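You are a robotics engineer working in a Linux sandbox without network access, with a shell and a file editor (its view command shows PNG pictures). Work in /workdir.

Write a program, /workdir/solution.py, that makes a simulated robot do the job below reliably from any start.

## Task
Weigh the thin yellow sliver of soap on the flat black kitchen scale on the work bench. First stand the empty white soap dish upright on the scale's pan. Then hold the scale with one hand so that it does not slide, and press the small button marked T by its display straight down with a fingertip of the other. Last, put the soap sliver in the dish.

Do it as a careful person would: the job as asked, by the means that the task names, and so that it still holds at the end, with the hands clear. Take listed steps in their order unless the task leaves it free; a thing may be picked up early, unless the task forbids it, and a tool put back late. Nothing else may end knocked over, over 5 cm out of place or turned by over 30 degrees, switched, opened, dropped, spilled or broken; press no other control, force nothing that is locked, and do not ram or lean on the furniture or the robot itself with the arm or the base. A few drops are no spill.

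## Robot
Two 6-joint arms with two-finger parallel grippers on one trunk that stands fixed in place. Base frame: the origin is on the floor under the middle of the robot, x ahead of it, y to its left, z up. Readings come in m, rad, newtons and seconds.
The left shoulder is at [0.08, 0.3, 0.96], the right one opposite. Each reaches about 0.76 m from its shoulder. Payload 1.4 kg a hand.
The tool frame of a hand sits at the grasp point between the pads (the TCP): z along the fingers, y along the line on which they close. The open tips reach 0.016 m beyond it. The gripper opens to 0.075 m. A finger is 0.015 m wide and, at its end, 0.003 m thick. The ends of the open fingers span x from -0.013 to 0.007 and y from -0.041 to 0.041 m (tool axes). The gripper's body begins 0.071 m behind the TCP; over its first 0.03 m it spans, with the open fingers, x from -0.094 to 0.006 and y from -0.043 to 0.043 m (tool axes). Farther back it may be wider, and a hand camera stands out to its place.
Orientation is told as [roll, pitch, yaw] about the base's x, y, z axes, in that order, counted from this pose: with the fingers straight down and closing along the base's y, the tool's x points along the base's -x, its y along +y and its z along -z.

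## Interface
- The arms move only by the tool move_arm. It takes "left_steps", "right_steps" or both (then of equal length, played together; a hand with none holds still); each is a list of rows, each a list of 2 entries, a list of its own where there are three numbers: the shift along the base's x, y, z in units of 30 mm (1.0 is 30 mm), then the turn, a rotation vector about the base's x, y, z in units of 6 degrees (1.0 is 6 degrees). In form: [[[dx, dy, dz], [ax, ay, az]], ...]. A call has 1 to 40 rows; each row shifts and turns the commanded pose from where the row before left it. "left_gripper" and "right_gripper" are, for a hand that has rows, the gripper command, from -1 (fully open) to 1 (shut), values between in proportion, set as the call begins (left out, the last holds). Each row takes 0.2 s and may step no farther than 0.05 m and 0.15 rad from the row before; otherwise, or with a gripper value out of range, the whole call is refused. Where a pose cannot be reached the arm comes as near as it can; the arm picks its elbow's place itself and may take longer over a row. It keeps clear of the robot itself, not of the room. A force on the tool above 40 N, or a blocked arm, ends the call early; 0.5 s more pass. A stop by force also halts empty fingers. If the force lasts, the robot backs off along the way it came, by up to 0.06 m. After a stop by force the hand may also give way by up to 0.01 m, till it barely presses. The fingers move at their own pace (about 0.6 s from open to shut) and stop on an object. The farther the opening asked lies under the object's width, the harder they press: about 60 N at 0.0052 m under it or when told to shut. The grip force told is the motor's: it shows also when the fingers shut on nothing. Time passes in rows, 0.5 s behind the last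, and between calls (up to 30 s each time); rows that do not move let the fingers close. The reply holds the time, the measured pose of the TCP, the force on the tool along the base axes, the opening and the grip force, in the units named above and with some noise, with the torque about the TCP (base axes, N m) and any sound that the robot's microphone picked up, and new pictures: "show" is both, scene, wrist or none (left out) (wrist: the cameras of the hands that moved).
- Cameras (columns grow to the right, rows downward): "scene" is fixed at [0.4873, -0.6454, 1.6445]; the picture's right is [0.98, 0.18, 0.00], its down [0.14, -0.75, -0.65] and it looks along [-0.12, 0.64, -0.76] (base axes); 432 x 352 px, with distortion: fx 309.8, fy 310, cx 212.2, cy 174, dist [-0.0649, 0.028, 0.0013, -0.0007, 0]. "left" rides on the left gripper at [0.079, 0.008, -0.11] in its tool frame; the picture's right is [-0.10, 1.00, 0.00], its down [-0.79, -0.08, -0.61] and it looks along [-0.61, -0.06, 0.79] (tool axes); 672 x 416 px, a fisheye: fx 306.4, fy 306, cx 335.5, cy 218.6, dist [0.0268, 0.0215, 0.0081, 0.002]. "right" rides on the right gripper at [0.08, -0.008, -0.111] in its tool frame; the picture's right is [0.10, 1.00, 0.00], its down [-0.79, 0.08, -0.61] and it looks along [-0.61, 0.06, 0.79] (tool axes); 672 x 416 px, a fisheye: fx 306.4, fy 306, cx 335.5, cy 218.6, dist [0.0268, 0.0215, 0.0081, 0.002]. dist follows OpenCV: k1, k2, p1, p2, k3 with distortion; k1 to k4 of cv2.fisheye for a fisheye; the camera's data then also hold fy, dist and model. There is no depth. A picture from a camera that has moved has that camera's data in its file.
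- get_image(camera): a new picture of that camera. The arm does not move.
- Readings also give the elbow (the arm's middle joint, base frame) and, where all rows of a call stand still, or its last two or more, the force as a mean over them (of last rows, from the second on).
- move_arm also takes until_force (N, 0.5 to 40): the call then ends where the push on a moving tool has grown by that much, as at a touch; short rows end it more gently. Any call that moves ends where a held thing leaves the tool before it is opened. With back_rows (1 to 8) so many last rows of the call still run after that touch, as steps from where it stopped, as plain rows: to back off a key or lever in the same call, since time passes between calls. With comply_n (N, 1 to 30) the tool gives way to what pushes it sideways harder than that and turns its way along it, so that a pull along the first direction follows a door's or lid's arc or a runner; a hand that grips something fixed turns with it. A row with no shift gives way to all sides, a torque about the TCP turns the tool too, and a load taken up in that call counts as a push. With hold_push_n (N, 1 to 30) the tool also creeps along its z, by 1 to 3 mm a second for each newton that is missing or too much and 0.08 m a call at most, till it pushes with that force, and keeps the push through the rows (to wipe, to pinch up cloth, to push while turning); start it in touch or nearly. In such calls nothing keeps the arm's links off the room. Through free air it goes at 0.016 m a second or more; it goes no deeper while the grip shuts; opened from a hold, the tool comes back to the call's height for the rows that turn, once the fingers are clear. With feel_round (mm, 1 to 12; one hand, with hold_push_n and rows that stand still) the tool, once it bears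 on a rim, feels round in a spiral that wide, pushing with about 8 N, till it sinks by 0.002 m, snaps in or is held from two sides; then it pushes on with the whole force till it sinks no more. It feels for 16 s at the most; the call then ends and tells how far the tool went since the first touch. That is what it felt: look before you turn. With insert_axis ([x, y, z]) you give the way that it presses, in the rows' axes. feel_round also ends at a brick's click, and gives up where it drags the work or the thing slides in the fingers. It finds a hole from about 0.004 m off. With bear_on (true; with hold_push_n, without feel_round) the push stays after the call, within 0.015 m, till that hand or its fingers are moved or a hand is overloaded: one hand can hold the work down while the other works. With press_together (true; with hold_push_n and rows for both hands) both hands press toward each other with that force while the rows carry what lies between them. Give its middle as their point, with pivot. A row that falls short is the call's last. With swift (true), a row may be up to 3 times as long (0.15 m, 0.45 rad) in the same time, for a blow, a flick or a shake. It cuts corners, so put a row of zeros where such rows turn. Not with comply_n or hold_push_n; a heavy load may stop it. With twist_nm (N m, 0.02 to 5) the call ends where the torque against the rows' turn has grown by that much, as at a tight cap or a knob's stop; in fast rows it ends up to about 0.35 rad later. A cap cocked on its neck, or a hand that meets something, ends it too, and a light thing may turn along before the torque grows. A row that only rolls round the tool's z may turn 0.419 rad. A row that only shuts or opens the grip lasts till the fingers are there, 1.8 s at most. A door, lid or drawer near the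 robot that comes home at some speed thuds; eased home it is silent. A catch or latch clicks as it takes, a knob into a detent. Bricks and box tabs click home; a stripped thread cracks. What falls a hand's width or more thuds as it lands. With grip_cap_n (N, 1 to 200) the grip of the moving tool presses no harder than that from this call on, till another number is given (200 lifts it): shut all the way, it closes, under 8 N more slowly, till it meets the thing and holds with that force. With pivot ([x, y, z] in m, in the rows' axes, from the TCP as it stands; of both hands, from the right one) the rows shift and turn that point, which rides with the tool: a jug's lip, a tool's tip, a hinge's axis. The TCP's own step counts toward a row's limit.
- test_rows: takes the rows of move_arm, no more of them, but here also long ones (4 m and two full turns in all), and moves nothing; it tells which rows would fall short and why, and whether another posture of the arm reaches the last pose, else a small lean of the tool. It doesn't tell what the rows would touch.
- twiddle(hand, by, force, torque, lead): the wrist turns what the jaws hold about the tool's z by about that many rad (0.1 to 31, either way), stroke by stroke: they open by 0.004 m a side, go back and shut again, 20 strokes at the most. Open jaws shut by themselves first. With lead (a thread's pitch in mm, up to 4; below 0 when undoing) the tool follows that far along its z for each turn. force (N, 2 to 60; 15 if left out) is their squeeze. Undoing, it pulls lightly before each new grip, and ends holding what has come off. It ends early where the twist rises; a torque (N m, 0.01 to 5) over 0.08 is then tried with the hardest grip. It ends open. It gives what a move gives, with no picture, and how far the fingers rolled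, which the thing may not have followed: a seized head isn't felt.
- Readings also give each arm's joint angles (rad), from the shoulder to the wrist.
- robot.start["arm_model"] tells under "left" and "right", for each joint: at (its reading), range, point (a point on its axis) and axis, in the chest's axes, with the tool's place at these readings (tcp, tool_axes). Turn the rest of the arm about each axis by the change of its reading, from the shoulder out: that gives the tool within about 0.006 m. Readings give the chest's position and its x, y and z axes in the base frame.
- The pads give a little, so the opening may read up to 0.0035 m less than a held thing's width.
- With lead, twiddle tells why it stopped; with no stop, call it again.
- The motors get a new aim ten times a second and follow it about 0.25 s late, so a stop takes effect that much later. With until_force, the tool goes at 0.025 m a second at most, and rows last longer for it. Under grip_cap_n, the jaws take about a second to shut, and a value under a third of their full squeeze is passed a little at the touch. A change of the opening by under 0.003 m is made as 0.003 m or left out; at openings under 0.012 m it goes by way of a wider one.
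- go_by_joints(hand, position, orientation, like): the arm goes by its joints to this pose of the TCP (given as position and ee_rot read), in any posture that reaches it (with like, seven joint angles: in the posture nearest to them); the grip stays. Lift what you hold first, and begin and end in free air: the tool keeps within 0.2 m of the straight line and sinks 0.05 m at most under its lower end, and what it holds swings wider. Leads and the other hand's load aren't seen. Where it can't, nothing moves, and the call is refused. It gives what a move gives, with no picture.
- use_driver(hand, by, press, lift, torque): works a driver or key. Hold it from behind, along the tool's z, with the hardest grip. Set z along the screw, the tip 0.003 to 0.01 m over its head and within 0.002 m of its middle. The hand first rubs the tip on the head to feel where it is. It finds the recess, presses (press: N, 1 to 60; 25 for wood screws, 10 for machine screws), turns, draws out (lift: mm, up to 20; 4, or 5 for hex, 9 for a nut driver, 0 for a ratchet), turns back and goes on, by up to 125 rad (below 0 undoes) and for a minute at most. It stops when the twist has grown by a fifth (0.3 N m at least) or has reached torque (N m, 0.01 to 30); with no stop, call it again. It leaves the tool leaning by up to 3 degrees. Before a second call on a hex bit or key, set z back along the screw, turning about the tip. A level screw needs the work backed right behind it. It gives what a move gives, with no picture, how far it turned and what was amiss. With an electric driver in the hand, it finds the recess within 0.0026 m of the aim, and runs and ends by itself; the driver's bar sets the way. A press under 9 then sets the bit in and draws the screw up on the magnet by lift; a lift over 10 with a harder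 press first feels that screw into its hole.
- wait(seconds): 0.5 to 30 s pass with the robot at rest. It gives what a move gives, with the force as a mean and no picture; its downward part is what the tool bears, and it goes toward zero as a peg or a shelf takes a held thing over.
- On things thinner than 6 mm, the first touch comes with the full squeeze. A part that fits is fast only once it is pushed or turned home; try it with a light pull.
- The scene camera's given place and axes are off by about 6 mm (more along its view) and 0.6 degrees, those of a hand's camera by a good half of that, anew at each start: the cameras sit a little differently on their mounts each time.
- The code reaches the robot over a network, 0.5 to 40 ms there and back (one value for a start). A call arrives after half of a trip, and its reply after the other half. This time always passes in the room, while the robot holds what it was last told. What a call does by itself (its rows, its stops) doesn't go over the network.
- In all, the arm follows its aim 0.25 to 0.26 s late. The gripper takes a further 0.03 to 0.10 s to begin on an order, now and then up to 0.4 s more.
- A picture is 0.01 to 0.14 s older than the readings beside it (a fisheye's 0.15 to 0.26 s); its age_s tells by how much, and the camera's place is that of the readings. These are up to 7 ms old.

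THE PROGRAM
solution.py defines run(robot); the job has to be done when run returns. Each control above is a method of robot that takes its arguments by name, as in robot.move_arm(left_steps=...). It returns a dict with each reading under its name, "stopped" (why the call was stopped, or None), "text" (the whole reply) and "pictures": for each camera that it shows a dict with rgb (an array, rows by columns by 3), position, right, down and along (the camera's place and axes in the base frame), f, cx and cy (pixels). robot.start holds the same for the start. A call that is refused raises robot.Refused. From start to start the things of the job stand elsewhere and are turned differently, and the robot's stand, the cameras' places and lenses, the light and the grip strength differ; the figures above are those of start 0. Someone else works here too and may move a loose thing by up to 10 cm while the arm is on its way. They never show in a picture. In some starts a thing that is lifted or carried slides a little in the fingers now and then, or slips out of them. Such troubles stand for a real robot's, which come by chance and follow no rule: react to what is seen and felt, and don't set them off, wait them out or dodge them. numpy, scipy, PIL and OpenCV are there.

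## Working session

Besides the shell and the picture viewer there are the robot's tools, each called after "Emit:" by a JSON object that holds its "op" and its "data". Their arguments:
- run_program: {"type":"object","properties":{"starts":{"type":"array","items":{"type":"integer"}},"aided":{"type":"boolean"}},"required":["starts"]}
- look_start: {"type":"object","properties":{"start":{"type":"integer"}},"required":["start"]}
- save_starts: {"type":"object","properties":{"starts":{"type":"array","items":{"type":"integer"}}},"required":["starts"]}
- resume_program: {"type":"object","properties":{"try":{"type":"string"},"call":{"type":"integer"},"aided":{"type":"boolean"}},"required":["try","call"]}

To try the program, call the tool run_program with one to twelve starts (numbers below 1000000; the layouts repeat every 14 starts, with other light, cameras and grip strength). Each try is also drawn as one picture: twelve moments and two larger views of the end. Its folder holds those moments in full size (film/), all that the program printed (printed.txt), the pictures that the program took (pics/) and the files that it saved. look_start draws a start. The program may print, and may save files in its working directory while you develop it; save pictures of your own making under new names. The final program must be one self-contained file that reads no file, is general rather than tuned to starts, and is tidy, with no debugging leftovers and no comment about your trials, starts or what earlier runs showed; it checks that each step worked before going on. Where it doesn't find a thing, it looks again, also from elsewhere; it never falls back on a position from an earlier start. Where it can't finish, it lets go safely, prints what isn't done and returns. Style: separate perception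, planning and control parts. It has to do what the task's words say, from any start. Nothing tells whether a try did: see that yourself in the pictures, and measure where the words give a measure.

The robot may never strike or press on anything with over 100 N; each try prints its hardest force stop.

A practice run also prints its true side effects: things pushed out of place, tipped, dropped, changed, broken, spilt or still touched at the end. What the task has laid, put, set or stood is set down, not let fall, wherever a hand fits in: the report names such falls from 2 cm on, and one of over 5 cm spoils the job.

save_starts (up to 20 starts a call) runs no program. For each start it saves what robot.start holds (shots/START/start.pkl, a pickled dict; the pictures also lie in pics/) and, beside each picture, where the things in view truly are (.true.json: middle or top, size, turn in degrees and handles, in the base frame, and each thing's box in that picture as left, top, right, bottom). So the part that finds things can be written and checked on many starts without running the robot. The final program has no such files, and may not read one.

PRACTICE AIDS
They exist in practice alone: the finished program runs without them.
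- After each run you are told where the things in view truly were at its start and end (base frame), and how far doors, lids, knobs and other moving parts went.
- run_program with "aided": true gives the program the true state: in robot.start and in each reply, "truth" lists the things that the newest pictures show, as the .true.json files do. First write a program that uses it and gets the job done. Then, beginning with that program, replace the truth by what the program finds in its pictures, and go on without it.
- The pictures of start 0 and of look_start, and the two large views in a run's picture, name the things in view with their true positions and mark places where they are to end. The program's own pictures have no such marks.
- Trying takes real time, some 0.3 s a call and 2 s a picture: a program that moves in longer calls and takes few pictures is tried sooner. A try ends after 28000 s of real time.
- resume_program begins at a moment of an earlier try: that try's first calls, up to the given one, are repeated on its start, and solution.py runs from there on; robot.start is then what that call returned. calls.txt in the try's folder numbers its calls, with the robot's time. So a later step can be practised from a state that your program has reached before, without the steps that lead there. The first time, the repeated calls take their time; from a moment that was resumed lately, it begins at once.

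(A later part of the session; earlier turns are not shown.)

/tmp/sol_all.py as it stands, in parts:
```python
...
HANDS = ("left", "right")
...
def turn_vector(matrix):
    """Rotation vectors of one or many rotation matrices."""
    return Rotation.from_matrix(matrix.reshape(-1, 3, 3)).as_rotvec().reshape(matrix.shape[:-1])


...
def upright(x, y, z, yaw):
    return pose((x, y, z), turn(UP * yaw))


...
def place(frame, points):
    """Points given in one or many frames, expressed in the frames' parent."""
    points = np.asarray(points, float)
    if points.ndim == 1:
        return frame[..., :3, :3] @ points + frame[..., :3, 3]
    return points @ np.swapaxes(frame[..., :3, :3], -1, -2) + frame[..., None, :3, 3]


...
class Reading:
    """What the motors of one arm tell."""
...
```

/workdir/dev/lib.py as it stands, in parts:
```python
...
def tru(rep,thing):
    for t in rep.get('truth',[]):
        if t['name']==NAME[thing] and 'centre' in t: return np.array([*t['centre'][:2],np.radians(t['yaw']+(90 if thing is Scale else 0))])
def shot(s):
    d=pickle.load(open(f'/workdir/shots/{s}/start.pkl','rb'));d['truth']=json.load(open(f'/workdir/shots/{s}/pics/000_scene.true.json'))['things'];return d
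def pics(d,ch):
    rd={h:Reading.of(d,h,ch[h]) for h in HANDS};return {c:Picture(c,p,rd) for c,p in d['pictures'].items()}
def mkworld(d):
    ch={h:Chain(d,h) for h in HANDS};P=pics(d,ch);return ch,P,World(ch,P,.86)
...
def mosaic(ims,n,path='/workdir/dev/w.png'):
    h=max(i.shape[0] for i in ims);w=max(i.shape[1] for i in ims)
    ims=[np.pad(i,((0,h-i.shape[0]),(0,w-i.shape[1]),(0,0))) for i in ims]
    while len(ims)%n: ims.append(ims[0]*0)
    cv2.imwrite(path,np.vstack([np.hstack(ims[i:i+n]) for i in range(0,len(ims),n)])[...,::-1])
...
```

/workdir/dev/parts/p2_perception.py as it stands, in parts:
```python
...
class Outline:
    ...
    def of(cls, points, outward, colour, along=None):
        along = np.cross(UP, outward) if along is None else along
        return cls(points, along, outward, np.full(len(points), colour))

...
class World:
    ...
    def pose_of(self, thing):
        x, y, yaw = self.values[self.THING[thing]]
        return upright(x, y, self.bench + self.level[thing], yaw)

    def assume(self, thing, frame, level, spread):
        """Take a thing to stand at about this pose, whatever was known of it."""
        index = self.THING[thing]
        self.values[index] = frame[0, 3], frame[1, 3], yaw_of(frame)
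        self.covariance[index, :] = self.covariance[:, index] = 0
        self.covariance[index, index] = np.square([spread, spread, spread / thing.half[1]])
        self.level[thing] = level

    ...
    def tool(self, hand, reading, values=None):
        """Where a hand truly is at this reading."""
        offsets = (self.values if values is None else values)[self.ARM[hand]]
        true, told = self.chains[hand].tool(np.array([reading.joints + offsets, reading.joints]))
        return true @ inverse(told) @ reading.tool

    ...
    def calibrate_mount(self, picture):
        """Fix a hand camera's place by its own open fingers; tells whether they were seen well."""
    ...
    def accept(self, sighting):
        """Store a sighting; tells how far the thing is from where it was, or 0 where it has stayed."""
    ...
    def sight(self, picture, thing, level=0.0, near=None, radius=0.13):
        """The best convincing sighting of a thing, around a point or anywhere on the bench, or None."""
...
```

```bash
cd /workdir; cat dev/parts/p2_perception.py
```

```text
# ======================================================================================
# Perception: pictures, outlines, and one joint estimate of things, cameras and arms
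# ======================================================================================

WARM, WHITE, YELLOW, LIGHT, DARK = range(5)
EDGE_STEP = np.array([0.10, 0.10, 0.08, 0.07, 0.15])  # least step across an edge, by colour map


class Picture:
    """One picture with its lens, and colour maps that are scaled by the bench's wood."""

    def __init__(self, camera, data, readings):
        self.camera, self.readings = camera, readings
        self.focal = np.array([data["f"], data.get("fy", data["f"])])
        self.centre = np.array([data["cx"], data["cy"]])
        self.dist = np.r_[data.get("dist", []), np.zeros(5)]
        self.fisheye = data.get("model") == "fisheye"
        axes = np.array([data["right"], data["down"], data["along"]]).T
        self.told_pose = pose(data["position"], Rotation.from_matrix(axes).as_matrix())
        self.rgb = np.asarray(data["rgb"])
        smooth = cv2.GaussianBlur(self.rgb.astype(np.float32), (0, 0), 0.7) + 2
        red, green, blue = np.moveaxis(smooth / self._wood_colour(smooth), -1, 0)
        light = (red + green + blue) / 3
        self.maps = np.array([0.6 * blue - red, blue - red, green - blue, light, -light])
        self.redness, self.yellowness = np.log(red / green), np.log(green / blue)
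        self.hidden = self._lens_border()

    @staticmethod
    def _wood_colour(smooth):
        colours = smooth[::3, ::3].reshape(-1, 3)
        red, yellow = np.log(colours[:, 0] / colours[:, 1]), np.log(colours[:, 1] / colours[:, 2])
        wood = (red > 0.12) & (red < 0.45) & (yellow > 0.2) & (yellow < 0.65) & (colours[:, 0] > 70)
        if wood.sum() < 100:
            return np.percentile(colours[:, 1], 70) * np.float32([1.24, 1.0, 0.7])
        return np.median(colours[wood], 0)

    def _lens_border(self):
        rows, columns = np.indices(self.rgb.shape[:2])
        radius = np.hypot(columns - self.centre[0], rows - self.centre[1])
        return self.fisheye & (radius > 0.54 * self.rgb.shape[1])

    def project(self, points):
        """Pixels of points that are given in the camera's frame."""
        k, flat, depth = self.dist, points[..., :2], points[..., 2:]
        if self.fisheye:
            radius = np.linalg.norm(flat, axis=-1, keepdims=True) + 1e-12
            angle = np.minimum(np.arctan2(radius, depth), 1.6)
            square = angle ** 2
            bent = flat / radius * angle * (1 + square * (k[0] + square * (k[1] + square * (k[2] + square * k[3]))))
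        else:
            flat = np.clip(flat / np.maximum(depth, 1e-3), -2, 2)
            square = (flat ** 2).sum(-1, keepdims=True)
            bent = flat * (1 + square * (k[0] + square * (k[1] + square * k[4])))
            bent += 2 * flat.prod(-1, keepdims=True) * k[[2, 3]] + (square + 2 * flat ** 2) * k[[3, 2]]
        return bent * self.focal + self.centre

    def region(self, hulls, margin=0):
        """The pixels covered by convex bodies whose corners are given in the camera's frame."""
        mask = np.zeros(self.rgb.shape[:2], np.uint8)
        for corners in hulls:
            ahead = corners[corners[:, 2] > 0.01]
            if len(ahead) < 3:
                continue
            rim = ahead[cv2.convexHull((ahead[:, :2] / ahead[:, 2:]).astype(np.float32), returnPoints=False)[:, 0]]
            share = np.linspace(0, 1, 6, endpoint=False)[:, None]
            line = (rim[:, None] * (1 - share) + np.roll(rim, -1, 0)[:, None] * share).reshape(-1, 3)
            cv2.fillPoly(mask, [np.round(self.project(line)).astype(np.int32)], 1)
        return cv2.dilate(mask, np.ones((2 * margin + 1,) * 2, np.uint8)) > 0

    def shows(self, pixels, hidden=None):
        """Whether pixels lie inside the picture and are not covered."""
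        hidden = self.hidden if hidden is None else hidden
        height, width = hidden.shape
        columns, rows = np.moveaxis(np.round(pixels).astype(int), -1, 0)
        inside = (columns > 1) & (columns < width - 2) & (rows > 1) & (rows < height - 2)
        return inside & ~hidden[rows.clip(0, height - 1), columns.clip(0, width - 1)]

    def likeness(self, thing):
        """Per pixel, from -1 to 1: how well its colour suits the thing."""
        def ramp(values, low, high):
            return np.clip((values - low) / (high - low), 0, 1)

        grey = ramp(-self.redness - self.yellowness, 0.22, 0.38) * ramp(self.redness + self.yellowness, -0.95, -0.75)
        light = self.maps[LIGHT]
        if thing is Scale:
            fit = grey * (1 - 0.25 * ramp(light, 0.6, 0.9))
        elif thing is Dish:
            fit = grey * ramp(light, 0.42, 0.62)
        else:
            fit = ramp(self.yellowness, 0.08, 0.32) * ramp(-self.redness, -0.22, -0.12) * ramp(light, 0.25, 0.4)
        return (2 * fit - 1).astype(np.float32)


@dataclass
class Outline:
    """Points along a shape's edges; the named colour map is higher on their inner side."""
    points: np.ndarray
    along: np.ndarray
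    outward: np.ndarray
    maps: np.ndarray

    @classmethod
    def of(cls, points, outward, colour, along=None):
        along = np.cross(UP, outward) if along is None else along
        return cls(points, along, outward, np.full(len(points), colour))

    def __add__(self, other):
        return Outline(*(np.concatenate(pair) for pair in zip(vars(self).values(), vars(other).values())))

    def __getitem__(self, chosen):
        return Outline(*(values[chosen] for values in vars(self).values()))


def silhouette(thing, eye, colour):
    """The outline of a thing's convex hull as seen from a point in its frame."""
    along, points = np.cross(UP, thing.normals), thing.rings[-1]
    for _ in range(2):
        outward = unit(np.cross(along, eye - points)) * np.sign(eye[2] - points[:, 2:])
        level = (thing.rings * outward).sum(-1).argmax(0)
        points = thing.rings[level, np.arange(len(level))]
    return Outline.of(points, outward, colour, along)


def scale_outline(eye):
    points, outward = rounded_ring(*Scale.display_half, 0.0005, 44)
    return silhouette(Scale, eye, WARM) + Outline.of(points + Scale.display, outward, LIGHT)


def dish_outline(eye):
    outer = silhouette(Dish, eye, WHITE)
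    lip = ellipse_points(*np.subtract(Dish.half, Dish.wall - 0.001), Dish.normals) + UP * (Dish.height - 0.0005)
    near = (unit(eye - lip) * Dish.normals).sum(1) > 0.15
    return outer[outer.points[:, 2] > 0.04] + Outline.of(lip, -Dish.normals, LIGHT)[near]


def soap_outline(eye):
    return silhouette(Soap, eye, YELLOW)


def open_fingers_outline(_eye):
    """The edges that the tips of the fully open fingers show to their own camera."""
    edge = np.array([(5, 9, -11.3), (5, 7.2, -4.8), (5, 6, 2.2), (5, 5, 7.9), (5, 4, 13.3), (5, 2.8, 17.2),
                     (5, 1.4, 17.2), (3.7, 0, 15.6), (-4.2, 0, 15.7), (-7.4, 0, 13.1), (-17.8, 0, 2)]) / 1000
    edge[:, 1] += FULL_OPENING / 2
    spans = np.repeat([0, 1, 2, 3, 5, 7, 8, 9], [3, 3, 3, 3, 5, 4, 2, 5])
    share = np.concatenate([(np.arange(n) + 0.5) / n for n in (3, 3, 3, 3, 5, 4, 2, 5)])[:, None]
    along = unit(edge[spans + 1] - edge[spans])
    points = edge[spans] * (1 - share) + edge[spans + 1] * share
    outward = np.where(spans[:, None] < 5, (0, 1, 0), np.where(spans[:, None] > 5, (0, -1, 0), (1, 0, 1)))
    mirror = (1, -1, 1)
    return Outline.of(points, outward, DARK, along) + Outline.of(points * mirror, outward * mirror, DARK, along * mirror)


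OUTLINES = {Scale: scale_outline, Dish: dish_outline, Soap: soap_outline}


class Track:
    """One shape in one picture: `placing` turns the unknowns into its pose in the camera's frame."""

    def __init__(self, picture, outline, placing, unknowns, hidden=None):
        self.picture, self.make_outline, self.placing, self.unknowns = picture, outline, placing, unknowns
        self.hidden = picture.hidden if hidden is None else hidden
        self.visible = self.support = 0.0

    def measure(self, values, reach):
        """Find the picture's edges within `reach` pixels: their offsets, and how these follow the unknowns."""
        frame = self.placing(values)
        outline = self.make_outline(inverse(frame)[:3, 3])

        def pixels(at, offset=0.0):
            return self.picture.project(place(at, outline.points + 0.0005 * offset))

        here = pixels(frame)
        normals = unit(pixels(frame, outline.along) - here)[:, ::-1] * (1, -1)
        normals *= np.sign(((pixels(frame, outline.outward) - here) * normals).sum(1))[:, None]
        marks = np.arange(-reach - 1.5, reach + 1.6, 0.25)
        line = here[:, None] + marks[:, None] * normals[:, None]
        layer = np.broadcast_to(outline.maps[:, None], line.shape[:2])
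        profile = map_coordinates(self.picture.maps, [layer, line[..., 1], line[..., 0]], order=1, mode="nearest")
        clear = self.picture.shows(line, self.hidden)
        steps = (profile[:, :-12] - profile[:, 12:] + profile[:, 4:-8] - profile[:, 8:-4]) / 1.3
        steps *= clear[:, :-12] & clear[:, 12:]
        marks = marks[6:-6]
        best = (steps * (1 - 0.3 * (marks / reach) ** 2)).argmax(1)
        seen = self.picture.shows(here, self.hidden)
        found = seen & (steps[np.arange(len(best)), best] > EDGE_STEP[outline.maps]) & (np.abs(marks[best]) < reach - 0.3)
        offsets = marks[best][found]
        self.visible = seen.mean()
        self.support = (np.abs(offsets) < 1.6).sum() / max(seen.sum(), 1)
        slopes = np.zeros((found.sum(), len(values)))
        for i in self.unknowns:
            nudged = values.copy()
            nudged[i] += 1e-5
            slopes[:, i] = ((pixels(self.placing(nudged)) - here) * normals).sum(1)[found] / 1e-5
        return offsets, slopes

    def scorer(self, values, likeness):
        """A function that rates many small changes of the unknowns by the colours on both sides of the outline."""
        frame = self.placing(values)
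        rates = np.zeros((len(values), 6))
        for i in self.unknowns:
            nudged = values.copy()
            nudged[i] += 1e-5
            change = inverse(frame) @ self.placing(nudged)
            rates[i] = np.r_[change[:3, 3], turn_vector(change[:3, :3])] / 1e-5
        outline = self.make_outline(inverse(frame)[:3, 3])
        outline = outline[outline.maps != LIGHT][::2]
        depth = min(0.03 * np.linalg.norm(frame[:3, 3]), 0.008)
        probes = np.concatenate([outline.points + k * depth * outline.outward for k in (-1, -0.35, 0.35, 1)])
        signs = np.repeat([1, 1, -1, -1], len(outline.points))

        def score(changes):
            moves = changes @ rates
            pixels = self.picture.project(place(frame @ pose(moves[:, :3], turn(moves[:, 3:])), probes))
            colours = cv2.remap(likeness, pixels.astype(np.float32), None, cv2.INTER_LINEAR)
            return (colours * self.picture.shows(pixels, self.hidden) * signs).mean(1)

        return score


def align_regions(tracks, thing, prior, covariance):
    """A rough fit by colour alone, which also finds a thing that is far from where it is expected."""
    scorers = [track.scorer(prior, track.picture.likeness(thing)) for track in tracks]
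    root, dice = np.linalg.cholesky(covariance), np.random.default_rng(0)
    draws = dice.standard_normal((1200, len(prior)))
    for _ in range(7):
        scores = sum(score(draws @ root.T) for score in scorers) - 0.001 * (draws ** 2).sum(1)
        best = draws[np.argsort(-scores)[:60]]
        mixes = dice.standard_normal((440, len(best))) / np.sqrt(len(best))
        draws = np.vstack([best, best.mean(0) + 1.1 * mixes @ (best - best.mean(0))])
    return prior + root @ best[:15].mean(0)


def fit_edges(tracks, start, prior, covariance, reach):
    """The unknowns, and their covariance, at which the tracks' outlines lie on the pictures' edges."""
    values, knowledge = start.copy(), np.linalg.inv(covariance)
    for width in np.r_[np.geomspace(reach, 3.5, 6), 3.5, 3.5]:
        offsets, slopes = (np.concatenate(part) for part in zip(*(track.measure(values, width) for track in tracks)))
        step = np.zeros(len(values))
        for spread in np.array([2, 1, 1]) * max(width / 5, 0.8):
            weights = 1 / (1 + ((offsets - slopes @ step) / spread) ** 2) / max(1.5, width / 2) ** 2
            total = knowledge + slopes.T @ (slopes * weights[:, None])
            step = np.linalg.solve(total, slopes.T @ (weights * offsets) + knowledge @ (prior - values))
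        values += step
    return values, np.linalg.inv(total)


def search_from_above(picture, camera, thing, level, low, high, hidden, count=1):
    """The best matches (score, x, y, yaw) of a thing that stands at height `level` between two corners."""
    step = 0.004 if thing is Scale else 0.002
    pad = int((np.hypot(*thing.half) + 0.03) / step)
    height = level + (0.042 if thing is Dish else 0.7 * thing.height)
    xs, ys = (np.arange(a - pad * step, b + (pad + 1) * step, step) for a, b in zip(low, high))
    grid = np.stack(np.broadcast_arrays(xs[None], ys[:, None], height), -1)
    pixels = picture.project(place(inverse(camera), grid)).astype(np.float32)
    evidence = cv2.remap(picture.likeness(thing), pixels, None, cv2.INTER_LINEAR) * picture.shows(pixels, hidden)
    ray = np.r_[np.add(low, high) / 2, height] - camera[:3, 3]
    body = (thing.rings[2:] if thing is Dish else thing.rings).reshape(-1, 3)
    yaws = np.arange(0, np.pi, np.radians(5 if thing is Scale else 10))
    band = cv2.getStructuringElement(cv2.MORPH_ELLIPSE, (9, 9))
    scores = []
    for yaw in yaws:
        points = place(upright(0, 0, level - height, yaw), body)
        shadow = (points - ray * points[:, 2:] / min(ray[2], -0.03))[:, :2] / step + pad
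        inside = np.zeros((2 * pad + 1,) * 2, np.uint8)
        cv2.fillConvexPoly(inside, cv2.convexHull(np.round(shadow).astype(np.int32)), 1)
        around = cv2.dilate(inside, band) - inside
        template = (inside / inside.sum() - around / around.sum()) / 2
        scores.append(cv2.matchTemplate(evidence.astype(np.float32), template.astype(np.float32), cv2.TM_CCORR))
    scores, matches = np.array(scores), []
    xs, ys = xs[pad:-pad], ys[pad:-pad]
    for _ in range(count):
        k, row, column = np.unravel_index(scores.argmax(), scores.shape)
        matches.append((scores[k, row, column], xs[column], ys[row], yaws[k]))
        scores[:, np.hypot(xs[None] - xs[column], ys[:, None] - ys[row]) < thing.half[0] * 1.5] = -1
    return matches


class World:
    """One Gaussian estimate of the joints' offsets, the cameras' mounts, the bench and the things."""

    ARM = {"left": np.arange(0, 6), "right": np.arange(6, 12)}
    MOUNT = {"left": np.arange(12, 18), "right": np.arange(18, 24), "scene": np.arange(24, 30)}
    BENCH = 30
    THING = {Scale: np.arange(31, 34), Dish: np.arange(34, 37), Soap: np.arange(37, 40)}
    SIZE = 40
    ZONE = (0.24, -0.58), (0.74, 0.58)

    def __init__(self, chains, pictures, bench_height):
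        self.chains = chains
        self.mounts = {hand: inverse(pictures[hand].readings[hand].tool) @ pictures[hand].told_pose for hand in HANDS}
        self.values = np.zeros(self.SIZE)
        self.values[self.BENCH] = bench_height
        arm, mount = [0.02, 0.02, 0.02, 0.04, 0.03, 0.035], [0.004, 0.004, 0.006] + [0.006] * 3
        scene = [0.006, 0.006, 0.010] + [0.010] * 3
        self.covariance = np.diag(np.square(arm * 2 + mount * 2 + scene + [0.008] + [1.0] * 9))
        self.level = {}  # height above the bench of each thing whose place is known

    # ---- where things are

    @property
    def bench(self):
        return self.values[self.BENCH]

    def knows(self, thing):
        return thing in self.level

    def pose_of(self, thing):
        x, y, yaw = self.values[self.THING[thing]]
        return upright(x, y, self.bench + self.level[thing], yaw)

    def assume(self, thing, frame, level, spread):
        """Take a thing to stand at about this pose, whatever was known of it."""
        index = self.THING[thing]
        self.values[index] = frame[0, 3], frame[1, 3], yaw_of(frame)
        self.covariance[index, :] = self.covariance[:, index] = 0
        self.covariance[index, index] = np.square([spread, spread, spread / thing.half[1]])
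        self.level[thing] = level

    def forget(self, thing):
        self.level.pop(thing, None)

    def tool(self, hand, reading, values=None):
        """Where a hand truly is at this reading."""
        offsets = (self.values if values is None else values)[self.ARM[hand]]
        true, told = self.chains[hand].tool(np.array([reading.joints + offsets, reading.joints]))
        return true @ inverse(told) @ reading.tool

    def mount(self, hand, values=None):
        return self.mounts[hand] @ twist((self.values if values is None else values)[self.MOUNT[hand]])

    def camera(self, picture, values=None):
        values, name = self.values if values is None else values, picture.camera
        if name == "scene":
            return picture.told_pose @ twist(values[self.MOUNT[name]])
        return self.tool(name, picture.readings[name], values) @ self.mount(name, values)

    def camera_unknowns(self, picture):
        return np.r_[self.MOUNT[picture.camera], self.ARM.get(picture.camera, [])].astype(int)

    # ---- what hides what

    def cover(self, picture, thing=None):
        """The pixels in which the robot, or the dish, may stand in front of a thing."""
        to_camera, mask = inverse(self.camera(picture)), picture.hidden.copy()
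        cube = box_corners(*[(-1, 1)] * 3)
        for hand, reading in picture.readings.items():
            frame = to_camera @ self.tool(hand, reading)
            parts = finger_corners(reading.opening, 1) + finger_corners(reading.opening, -1) + [PALM_CORNERS]
            hulls = [place(frame, part) for part in parts]
            if hand == picture.camera:
                hulls.append(place(frame, box_corners((-0.094, 0.008), (-0.07, 0.07), (-0.07, -0.11))))
            else:
                joints = place(to_camera, self.chains[hand].links(reading.joints)[1])
                line = [joints[1], joints[2], joints[3], joints[4], place(frame, (-0.044, 0, -0.10))]
                hulls += [np.vstack([a + 0.032 * cube, b + 0.032 * cube]) for a, b in zip(line, line[1:])]
                hulls.append(np.vstack([place(frame, (0.085, 0, -0.117)) + 0.012 * cube, line[-1] + 0.005 * cube]))
            mask |= picture.region(hulls, 4 if hand == picture.camera else 1)
        if thing is Scale and self.knows(Dish):
            mask |= picture.region([place(to_camera @ self.pose_of(Dish), Dish.rings.reshape(-1, 3))], 3)
        return mask

    # ---- learning from pictures

    def calibrate_mount(self, picture):
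        """Fix a hand camera's place by its own open fingers; tells whether they were seen well."""
        hand = picture.camera
        track = Track(picture, open_fingers_outline, lambda values: inverse(self.mount(hand, values)), self.MOUNT[hand])
        values, covariance = fit_edges([track], self.values, self.values, self.covariance, 22)
        if track.support < 0.8:
            return False
        self.values, self.covariance = values, covariance
        return True

    def candidates(self, picture, thing, level, near=None, radius=0.13, count=1):
        low, high = self.ZONE if near is None else (near[:2] - radius, near[:2] + radius)
        matches = search_from_above(picture, self.camera(picture), thing, self.bench + level, low, high,
                                    self.cover(picture, thing), count)
        return [(score, np.array([x, y, self._facing(thing, yaw)])) for score, x, y, yaw in matches]

    def _facing(self, thing, yaw):
        """Of the two directions of a thing's length, the one known so far or else the one away from the robot."""
        known = self.values[self.THING[thing][2]] if self.knows(thing) else 0.0
        return known + wrap(yaw - known, np.pi)

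    def fit(self, picture, thing, guess, level):
        """Fit a thing's outline afresh, starting from a guess; nothing is stored yet."""
        fresh, shake = np.arange(3) + self.SIZE, np.arange(3, 9) + self.SIZE
        wobble = [1e-4] * 6 if picture.camera == "scene" else [0.0012] * 3 + [0.003] * 3
        spread = np.r_[np.zeros(self.SIZE), 0.012, 0.012, 0.012 / thing.half[0], wobble]
        spread[self.ARM.get(picture.camera, [])] = 0.0015
        covariance = np.diag(spread ** 2)
        covariance[:self.SIZE, :self.SIZE] += self.covariance

        def placing(values):
            x, y, yaw = values[fresh]
            camera = self.camera(picture, values) @ twist(values[shake])
            return inverse(camera) @ upright(x, y, values[self.BENCH] + level, yaw)

        track = Track(picture, OUTLINES[thing], placing, np.r_[self.camera_unknowns(picture), self.BENCH, fresh, shake],
                      self.cover(picture, thing))
        prior = np.r_[self.values, guess, np.zeros(6)]
        start = align_regions([track], thing, prior, covariance)
        covariance[fresh, fresh] *= 25
        reach = 5 if picture.camera == "scene" else 10
        return Sighting(thing, level, track, *fit_edges([track], start, prior, covariance, reach))

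    def accept(self, sighting):
        """Store a sighting; tells how far the thing is from where it was, or 0 where it has stayed."""
        thing, values, covariance = sighting.thing, sighting.values, sighting.covariance
        old, fresh, moved = self.THING[thing], np.arange(3) + self.SIZE, np.inf
        if self.level.get(thing) == sighting.level:
            link = np.zeros((3, len(values)))
            link[:, old], link[:, fresh] = np.eye(3), -np.eye(3)
            gap = link @ values
            gap[2] = wrap(gap[2], thing.period)
            spread = link @ covariance @ link.T + np.diag(np.square([0.0012, 0.0012, 0.001 / thing.half[1]]))
            moved = np.hypot(*gap[:2])
            if gap @ np.linalg.solve(spread, gap) < 16:
                gain = covariance @ link.T @ np.linalg.inv(spread)
                values, covariance, moved = values - gain @ gap, covariance - gain @ link @ covariance, 0.0
        keep = np.arange(self.SIZE)
        keep[old] = fresh
        self.values, self.covariance = values[keep], covariance[np.ix_(keep, keep)]
        self.level[thing] = sighting.level
        return moved

    def sight(self, picture, thing, level=0.0, near=None, radius=0.13):
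        """The best convincing sighting of a thing, around a point or anywhere on the bench, or None."""
        def guesses():
            if self.level.get(thing) == level:
                yield self.values[self.THING[thing]]
            yield from (guess for score, guess in self.candidates(picture, thing, level, near, radius, 2) if score > 0.3)

        best = None
        for guess in guesses():
            sighting = self.fit(picture, thing, guess, level)
            if sighting.convincing and (best is None or sighting.quality > best.quality):
                best = sighting
            if best and best.track.support > 0.9 and best.track.visible > 0.6:
                break
        return best


@dataclass
class Sighting:
    thing: type
    level: float
    track: Track
    values: np.ndarray
    covariance: np.ndarray

    @property
    def convincing(self):
        return self.track.visible > 0.45 and self.track.support > (0.6 if self.track.picture.camera == "scene" else 0.7)

    @property
    def quality(self):
        return self.track.visible * (self.track.support - 0.4)
```

```bash
cd /workdir; cat dev/lib.py dev/t1.py dev/t2.py dev/build.sh dev/mock.py; cat dev/base.py; cat solution.py | tail -80
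```

```text
import glob,pickle,json,sys,time,types
src=''.join(open(f).read() for f in sorted(glob.glob('/workdir/dev/parts/p[1-5]_*.py')))
open('/tmp/sol_all.py','w').write(src);sys.path.insert(0,'/tmp')
from sol_all import *
np.set_printoptions(linewidth=220,suppress=True,precision=1)
NAME={Scale:'kitchen scale',Dish:'soap dish',Soap:'soap sliver'}
def tru(rep,thing):
    for t in rep.get('truth',[]):
        if t['name']==NAME[thing] and 'centre' in t: return np.array([*t['centre'][:2],np.radians(t['yaw']+(90 if thing is Scale else 0))])
def shot(s):
    d=pickle.load(open(f'/workdir/shots/{s}/start.pkl','rb'));d['truth']=json.load(open(f'/workdir/shots/{s}/pics/000_scene.true.json'))['things'];return d
def pics(d,ch):
    rd={h:Reading.of(d,h,ch[h]) for h in HANDS};return {c:Picture(c,p,rd) for c,p in d['pictures'].items()}
def mkworld(d):
    ch={h:Chain(d,h) for h in HANDS};P=pics(d,ch);return ch,P,World(ch,P,.86)
def draw(track,values,im,col=(255,0,0),k=1):
    fr=track.placing(values);o=track.make_outline(inverse(fr)[:3,3]);px=track.picture.project(place(fr,o.points))
    for u,v in zip(px,track.picture.shows(px,track.hidden)): cv2.circle(im,tuple(np.round((u+.5)*k-.5).astype(int)),0 if k==1 else 1,col if v else (0,0,255),-1)
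def mosaic(ims,n,path='/workdir/dev/w.png'):
    h=max(i.shape[0] for i in ims);w=max(i.shape[1] for i in ims)
    ims=[np.pad(i,((0,h-i.shape[0]),(0,w-i.shape[1]),(0,0))) for i in ims]
    while len(ims)%n: ims.append(ims[0]*0)
    cv2.imwrite(path,np.vstack([np.hstack(ims[i:i+n]) for i in range(0,len(ims),n)])[...,::-1])
def err(v,t,thing): return np.r_[(v[:2]-t[:2])*1e3,np.degrees(wrap(v[2]-t[2],thing.period))]
from lib import *
for s in range(20):
    d=shot(s);ch,P,W=mkworld(d);t0=time.time();out=[]
    ok=[W.calibrate_mount(P[h]) for h in HANDS]
    for th in(Scale,Dish,Soap):
        c=W.candidates(P['scene'],th,0,count=2);g=W.sight(P['scene'],th)
        if g: W.accept(g)
        out.append(f"{th.name} {c[0][0]:.2f}/{c[1][0]:.2f} "+(f"v{g.track.visible:.2f} s{g.track.support:.2f} {err(W.values[W.THING[th]],tru(d,th),th)}" if g else f"NONE {err(c[0][1],tru(d,th),th)}"))
    print(s,ok,' | '.join(out),round(time.time()-t0,1))
from lib import *
KEEP=[];ims={Dish:[],Soap:[],Scale:[]};E={Dish:[],Soap:[],Scale:[]}
for f in sorted(glob.glob('../runs/004_*/log.pkl')):
    L=pickle.load(open(f,'rb'));ch,P,W=mkworld(L[0]);[W.calibrate_mount(P[h]) for h in HANDS]
    for d in L[2:]:
        if not d.get('pictures'): continue
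        P=pics(d,ch)
        for c,p in P.items():
            if d['tag']=='home' and c!='scene': continue
            for th in(Scale,Dish,Soap):
                if c!='scene' and not p.shows(p.project(place(inverse(W.camera(p)),W.pose_of(th)[:3,3])),p.hidden): continue
                g=W.sight(p,th,near=W.pose_of(th)[:3,3] if W.knows(th) else None,radius=.1)
                if g is None: continue
                dist=np.linalg.norm(g.track.placing(g.values)[:3,3])
                if c!='scene' and dist>.42: continue
                im=cv2.resize(p.rgb,None,fx=3,fy=3,interpolation=cv2.INTER_CUBIC);draw(g.track,g.values,im,k=3);u=(p.project(g.track.placing(g.values)[:3,3]+0)*3).astype(int)
                im=np.pad(im,((200,200),(200,200),(0,0)))[u[1]+50:u[1]+370,u[0]+40:u[0]+360]
                mv=W.accept(g);KEEP.append((f,d['tag'],c,th,g.track.placing(g.values),g.track.hidden));E[th].append((0,g.track.visible,g.track.support,mv*1e3 if mv<9 else 0))
                if mv and mv<9: print(f[8:19],d['tag'],c,th.name,'moved',round(mv*1e3,1),round(g.track.visible,2),round(g.track.support,2),round(dist,2))
                if im.shape[:2]==(320,320): ims[th].append(im)
    T={th:tru(L[0],th) for th in E}
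    print(f[8:19],[err(W.values[W.THING[th]],T[th],th) for th in E],'bench',round(W.bench,4),np.degrees(W.values[:12]),W.values[12:15]*1e3,W.values[18:21]*1e3)
for th in E: print(th.name,len(E[th]),np.round(np.percentile(np.array(E[th]),[5,50],axis=0)*100))
mosaic([ims[Dish][i] for i in np.linspace(0,len(ims[Dish])-1,12).astype(int)]+[ims[Soap][i] for i in np.linspace(0,len(ims[Soap])-1,6).astype(int)],6)
pickle.dump(KEEP,open('keep.pkl','wb'))
#!/bin/bash
cd /workdir/dev/parts; cat "$@" > /workdir/solution.py
import pickle,json,sys,runpy,numpy as np
from scipy.spatial.transform import Rotation as Ro
class Mock:
    class Refused(Exception): pass
    def __init__(s,n):
        s.start=pickle.load(open(f'/workdir/shots/{n}/start.pkl','rb'));s.start['truth']=json.load(open(f'/workdir/shots/{n}/pics/000_scene.true.json'))['things'];s.cur=dict(s.start)
    def move_arm(s,**k):
        s.cur=dict(s.cur)
        for h in('left','right'):
            rows=k.get(h+'_steps',[]);assert len(rows)<=40
            for d,a in rows:
                assert np.linalg.norm(d)*.03<=.05 and np.radians(np.linalg.norm(a)*6)<=.15
                s.cur[h+'_position']=list(np.array(s.cur[h+'_position'])+np.array(d)*.03)
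                s.cur[h+'_ee_rot']=list((Ro.from_rotvec(np.radians(np.array(a)*6))*Ro.from_euler('xyz',s.cur[h+'_ee_rot'])).as_euler('xyz'))
        return s.cur
    def get_image(s,camera): return s.cur
    def wait(s,seconds): return s.cur
if __name__=='__main__':
    import os;f=runpy.run_path('/workdir/solution.py')['run'];os.chdir('/tmp');f(Mock(int(sys.argv[1])));print('mock ok')
import numpy as np, pickle
from scipy.spatial.transform import Rotation as Ro
R0=np.diag([-1.,1,-1])
def rot(r,p,y): return Ro.from_euler('xyz',[r,p,y],degrees=True).as_matrix()@R0
class X:
    def __init__(s,robot):
        s.r=robot;s.last=robot.start;s.log=[];s.cmd={h:s.pose(h) for h in('left','right')}
        s.rec('start',robot.start)
    def pose(s,h):
        return np.array(s.last[h+'_position']),Ro.from_euler('xyz',s.last[h+'_ee_rot']).as_matrix()@R0
    def rec(s,tag,rep):
        d=dict(rep);d['tag']=tag;d['cmd']={h:(c[0].copy(),c[1].copy()) for h,c in s.cmd.items()};s.log.append(d)
    def rows(s,h,p,R,step,n=None):
        p0,Rc=s.cmd[h];dp=np.array(p)-p0;dr=Ro.from_matrix(R@Rc.T).as_rotvec()
        k=max(1,int(np.ceil(np.linalg.norm(dp)/step)),int(np.ceil(np.linalg.norm(dr)/0.12)))
        if n is None: return k
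        return [[list(dp/n/0.03),list(np.degrees(dr)/n/6)]]*n
    def go(s,tag,step=0.03,hold=0,**kw):
        T={h:kw.pop(h) for h in('left','right') if h in kw}
        n=min(40-hold,max(s.rows(h,*T[h],step) for h in T))
        a={h+'_steps':s.rows(h,*T[h],step,n)+[[[0,0,0],[0,0,0]]]*hold for h in T}
        rep=s.r.move_arm(**a,**kw);s.last=rep
        for h in T:
            s.cmd[h]=(np.array(T[h][0],float),T[h][1]);p,R=s.pose(h)
            print(tag,h,'t',rep['clock'],'err mm',np.round((p-s.cmd[h][0])*1e3,1),'deg',np.round(np.degrees(Ro.from_matrix(R@T[h][1].T).as_rotvec()),1),'F',rep[h+'_ft_force'],'op',rep[h+'_opening'],rep[h+'_grip_force'],rep['stopped'])
        s.rec(tag,rep);return rep
    def pic(s,tag,c):
        rep=s.r.get_image(camera=c);s.rec(tag,rep);return rep
    def save(s): pickle.dump(s.log,open('log.pkl','wb'))
def truth(rep,name,key='centre'):
    for t in rep['truth']:
        if t['name']==name and key in t: return t
import numpy as np, pickle
from scipy.optimize import least_squares
from scipy.spatial.transform import Rotation as Ro
R0=np.diag([-1.,1,-1])
def rot(r,p,y): return Ro.from_euler('xyz',[r,p,y],degrees=True).as_matrix()@R0
class X:
    def __init__(s,robot):
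        s.r=robot;s.last=robot.start;s.log=[];s.cmd={h:s.pose(h) for h in('left','right')}
        s.rec('start',robot.start)
    def pose(s,h):
        return np.array(s.last[h+'_position']),Ro.from_euler('xyz',s.last[h+'_ee_rot']).as_matrix()@R0
    def rec(s,tag,rep):
        d=dict(rep);d['tag']=tag;d['cmd']={h:(c[0].copy(),c[1].copy()) for h,c in s.cmd.items()};s.log.append(d)
    def rows(s,h,p,R,step,n=None):
        p0,Rc=s.cmd[h];dp=np.array(p)-p0;dr=Ro.from_matrix(R@Rc.T).as_rotvec()
        k=max(1,int(np.ceil(np.linalg.norm(dp)/step)),int(np.ceil(np.linalg.norm(dr)/0.12)))
        if n is None: return k
        return [[list(dp/n/0.03),list(np.degrees(dr)/n/6)]]*n
    def go(s,tag,step=0.03,hold=0,**kw):
        T={h:kw.pop(h) for h in('left','right') if h in kw}
        n=min(40-hold,max(s.rows(h,*T[h],step) for h in T))
        a={h+'_steps':s.rows(h,*T[h],step,n)+[[[0,0,0],[0,0,0]]]*hold for h in T}
        rep=s.r.move_arm(**a,**kw);s.last=rep
        for h in T:
            s.cmd[h]=(np.array(T[h][0],float),T[h][1]);p,R=s.pose(h)
            if np.linalg.norm(p-s.cmd[h][0])>.012 or rep['stopped']: print(tag,h,'t',rep['clock'],'err mm',np.round((p-s.cmd[h][0])*1e3,1),'deg',np.round(np.degrees(Ro.from_matrix(R@T[h][1].T).as_rotvec()),1),'F',rep[h+'_ft_force'],'op',rep[h+'_opening'],rep[h+'_grip_force'],rep['stopped'])
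        s.rec(tag,rep);return rep
    def pic(s,tag,c):
        rep=s.r.get_image(camera=c);s.rec(tag,rep);return rep
    def save(s): pickle.dump(s.log,open('log.pkl','wb'))
def truth(rep,name,key='centre'):
    for t in rep['truth']:
        if t['name']==name and key in t: return t
from scipy.optimize import least_squares
R0=np.diag([-1.,1,-1])
def fk(m,q,chest=np.array([0,0,0.96])):
    R=np.eye(3);t=np.zeros(3)
    for i in range(7):
        a=np.array(m['axis'][i]);
        if np.linalg.norm(a)<.5: continue
        p=np.array(m['point'][i]);Ri=Ro.from_rotvec(a/np.linalg.norm(a)*(q[i]-m['at'][i])).as_matrix()
        t=t+R@(p-Ri@p);R=R@Ri
    return R@np.array(m['tcp'])+t+chest, R@np.array(m['tool_axes']).T
def ik(m,p,R,q0=None):
    idx=[0,1,3,4,5,6];rg=np.array(m['range'])[idx]
    q0=np.array(m['at'] if q0 is None else q0)
    def f(x):
        q=q0.copy();q[idx]=x;pp,RR=fk(m,q)
        return np.r_[pp-p,0.2*Ro.from_matrix(RR@R.T).as_rotvec()]
    r=least_squares(f,q0[idx],bounds=(rg[:,0],rg[:,1]))
    q=q0.copy();q[idx]=r.x
    return q,np.linalg.norm(r.fun)
def run(robot):
    x=X(robot);rng=np.random.default_rng(int(robot.start['left_position'][0]*1e4))
    S=np.array(truth(robot.start,'kitchen scale')['centre'])
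    try:
        x.go('up',**{h:(np.r_[min(x.cmd[h][0][0],.42),x.cmd[h][0][1],.97],x.cmd[h][1]) for h in x.cmd},show='wrist')
        home={'left':(np.array([.25,.42,1.03]),rot(0,-15,20)),'right':(np.array([.25,-.42,1.03]),rot(0,-15,-20))}
        x.go('home',**home,show='both',hold=2)
        for h,sg in(('left',1),('right',-1)):
            m=robot.start['arm_model'][h];n=0
            az=np.degrees(np.arctan2(S[1]-sg*.3,S[0]-.06))
            while n<12:
                yaw=az+rng.uniform(-45,45);tilt=rng.uniform(5,50);R=rot(rng.uniform(-15,15),-tilt,yaw)
                el=np.radians(tilt+37.7-rng.uniform(15,28));d=rng.uniform(.2,.33);a=np.radians(yaw+rng.uniform(-20,20))
                c=S-d*np.array([np.sin(el)*np.cos(a),np.sin(el)*np.sin(a),-np.cos(el)]);p=c-R@[.08,0,-.11]
                if p[2]<.96 or c[2]<.99 or p[0]>.54 or (p[1]>0.02 and p[0]>.48): continue
                q,e=ik(m,p,R)
                if e>1e-4 or q[3]<.35 or abs(q[4])>1.48: continue
                p0,Rc=x.cmd[h];dr=Ro.from_matrix(R@Rc.T).as_rotvec()
                if max(ik(m,p0+(p-p0)*u,Ro.from_rotvec(dr*u).as_matrix()@Rc)[1] for u in(.25,.5,.75))>1e-4: continue
                x.go(f'{h}{n%10}',**{h:(p,R)},hold=2,show='wrist');n+=1
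            x.go('home',**{h:home[h]})
    finally: x.save()
```

```bash
cd /workdir/dev; sed -i 's/arm, mount = \[0.02, 0.02, 0.02, 0.04, 0.03, 0.035\]/arm, mount = [0.025, 0.035, 0.04, 0.045, 0.04, 0.045]/' parts/p2_perception.py
cat > t4.py <<'E'
# joint offsets per arm, with the truth of the things as given
from lib import *
for f in sorted(glob.glob('../runs/004_*/log.pkl')):
    L=pickle.load(open(f,'rb'));ch,P,W=mkworld(L[0]);[W.calibrate_mount(P[h]) for h in HANDS]
    t=tru(L[0],Scale);W.assume(Scale,upright(*t[:2],0,t[2]),0.0,1e-4);W.covariance[30,30]=1e-8
    out=[]
    for d in L[2:]:
        if not d.get('pictures') or d['tag']=='home': continue
        for c,p in pics(d,ch).items():
            g=W.sight(p,Scale,near=W.pose_of(Scale)[:3,3],radius=.06)
            if g is None: out.append('-');continue
            v0,c0=W.values.copy(),W.covariance.copy()
            gap=g.values[40:43]-W.values[31:34]
            if g.track.visible>.6 and g.track.support>.8:
                mv=W.accept(g)
                if mv: W.values,W.covariance=v0,c0
                out.append(f'{np.hypot(*gap[:2])*1e3:.0f}'+('!' if mv else ''))
            else: out.append(f'({g.track.visible:.1f},{g.track.support:.1f})')
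    print(f[8:19],' '.join(out))
    for h in HANDS:
        r=Reading.of(L[0],h,ch[h]);T=W.tool(h,r)
        r2=Reading.of([d for d in L if d['tag']==h+'5'][0],h,ch[h]);T2=W.tool(h,r2)
        print('  ',h,np.degrees(W.values[W.ARM[h]]),'+-',np.degrees(np.sqrt(np.diag(W.covariance)[W.ARM[h]])),'start',(T-r.tool)[:3,3]*1e3,np.degrees(turn_vector(T[:3,:3]@r.tool[:3,:3].T)),'mid',(T2-r2.tool)[:3,3]*1e3)
E
OMP_NUM_THREADS=1 python3 t4.py
```

```text
004_start13 8 2 (1.0,0.8) 1 3 1 1 3 0 3 2 2 23 (0.5,1.0) 6 2 (1.0,0.8) 9 2 (0.5,1.0) 8 0 (0.5,0.9) 3
   left [-0.9 -0.4  1.1  0.6 -0.3  1.2] +- [0.2 0.3 0.5 0.4 0.3 0.4] start [-8.5  2.1 -1.8] [-0.3  1.4  2.1] mid [ 0.5  9.  -4.1]
   right [ 1.7 -2.7  3.5 -5.   1.4 -2. ] +- [0.3 0.5 0.7 0.4 0.2 0.4] start [ 5.6  4.5 -0.6] [-1.4 -4.2  3.6] mid [ 0.  11.  10.1]
004_start14 10 1 1 3 4 4 0 2 2 1 1 5 9 3 2 2 6 2 2 3 2 2 1 1
   left [-0.5 -0.5  1.1  0.8 -0.5  2.3] +- [0.2 0.3 0.5 0.4 0.2 0.4] start [-8.5 -0.3 -0.3] [-0.4  1.4  2.8] mid [-4.1  5.2 -5. ]
   right [-1.   0.1  0.1  2.3 -0.6  0. ] +- [0.4 0.3 0.5 0.3 0.2 0.4] start [-10.6  -2.2   1.2] [ 0.6  2.5 -1. ] mid [-6.3 -8.7 -5.1]
004_start4/ 17 3 3 (1.0,0.8) 1 2 1 0 2 3 1 0 8 1 4 2 1 0 (1.0,0.8) 2 (1.0,0.8) 0 (1.0,0.8) 3
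   left [-1.2  0.5  0.4  3.4 -1.   1.1] +- [0.2 0.4 0.6 0.4 0.3 0.4] start [-16.7   2.8  -1. ] [-1.   4.3  2.3] mid [ -6.7  14.3 -11. ]
   right [-1.1  1.  -0.6  3.5 -1.3 -0.9] +- [0.3 0.5 0.7 0.4 0.3 0.4] start [-12.8  -3.2  -0.5] [ 1.3  3.9 -0.2] mid [ -7.1  -9.6 -10.6]
004_start7/ 10 5 3 (0.6,1.0) 3 3 3 2 1 0 1 3 13 3 1 2 5 (1.0,0.8) (0.5,1.0) (1.0,0.8) 4 4 1 1
   left [-1.5 -0.5  1.2  0.2 -2.2  0.1] +- [0.2 0.3 0.5 0.4 0.3 0.4] start [-5.2  5.2 -0.2] [-2.2  0.8  1.6] mid [ 0.9  7.5 -0.9]
   right [ 0.  -0.7  0.5 -1.7 -0.6 -0.6] +- [0.3 0.3 0.4 0.3 0.2 0.4] start [ 5.3  1.3 -0.1] [ 0.6 -1.9  0.6] mid [3.9 3.  5.9]
004_start8/ 9 7 0 5 4 1 3 2 1 0 3 2 7 0 1 2 2 1 (0.6,1.0) 1 4 2 (1.0,0.8) 4
   left [-0.4 -1.   1.6 -0.3 -1.8  0.4] +- [0.2 0.4 0.5 0.3 0.2 0.4] start [-6.2 -3.1 -0.4] [-1.8  0.4  0.8] mid [-4.4  1.8 -1.8]
   right [-0.8  0.3 -0.1  1.8 -0.7 -0.7] +- [0.3 0.4 0.6 0.3 0.2 0.4] start [-7.5 -3.1  0.2] [ 0.7  2.  -0.1] mid [-2.3 -7.8 -5.4]
```

```bash
cd /workdir/dev; cat > t5.py <<'E'
from lib import *
ims=[]
for s in range(14):
    d=shot(s);im=np.full((300,400,3),255,np.uint8)
    px=lambda p:np.round(np.c_[200-p[:,1]*330,300-(p[:,0]-.05)*330]).astype(np.int32)
    for t in d['truth']:
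        if 'centre' not in t or 'size' not in t: continue
        a,b=t['size'][0]/2,t['size'][1]/2
        if a>.3: continue
        P=place(upright(*t['centre'][:2],0,np.radians(t.get('yaw',0))),np.array([(a,b,0),(-a,b,0),(-a,-b,0),(a,-b,0)]))
        col={'kitchen scale':(0,0,0),'soap dish':(0,0,255),'soap sliver':(220,160,0)}.get(t['name'],(255,0,0))
        cv2.polylines(im,[px(P)],True,col,1)
        if col==(255,0,0): cv2.putText(im,str(int(t['size'][2]*100)),tuple(px(P).mean(0).astype(int)),0,.35,(0,120,0))
    for y in(.3,-.3): cv2.circle(im,tuple(px(np.array([[.06,y]]))[0]),int(.45*330),(200,200,200))
    cv2.putText(im,str(s),(5,20),0,.6,(0,0,0));ims.append(im)
mosaic(ims,4)
print([(t['name'],t.get('size')) for t in shot(0)['truth']])
E
OMP_NUM_THREADS=1 python3 t5.py
```

```text
[('soap dish', [0.116, 0.09, 0.047]), ('kitchen scale pan', [0.146, 0.14]), ('kitchen scale', [0.17, 0.22, 0.018]), ('kitchen scale tare button', None), ('soap sliver', [0.07, 0.04, 0.012]), ('soap dish', [0.07, 0.05]), ('folded glasses', [0.138, 0.05, 0.041]), ('measuring jug', [0.173, 0.12, 0.145]), ('rechargeable battery', [0.014, 0.014, 0.05]), ('rechargeable battery', [0.014, 0.014, 0.05]), ('gum shield', [0.057, 0.033, 0.018]), ('pegs drawer', None), ('silver bangle', [0.073, 0.075, 0.014]), ('rechargeable battery', [0.014, 0.014, 0.05]), ('rechargeable battery', [0.014, 0.014, 0.05]), ('dental drawer', None)]
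```

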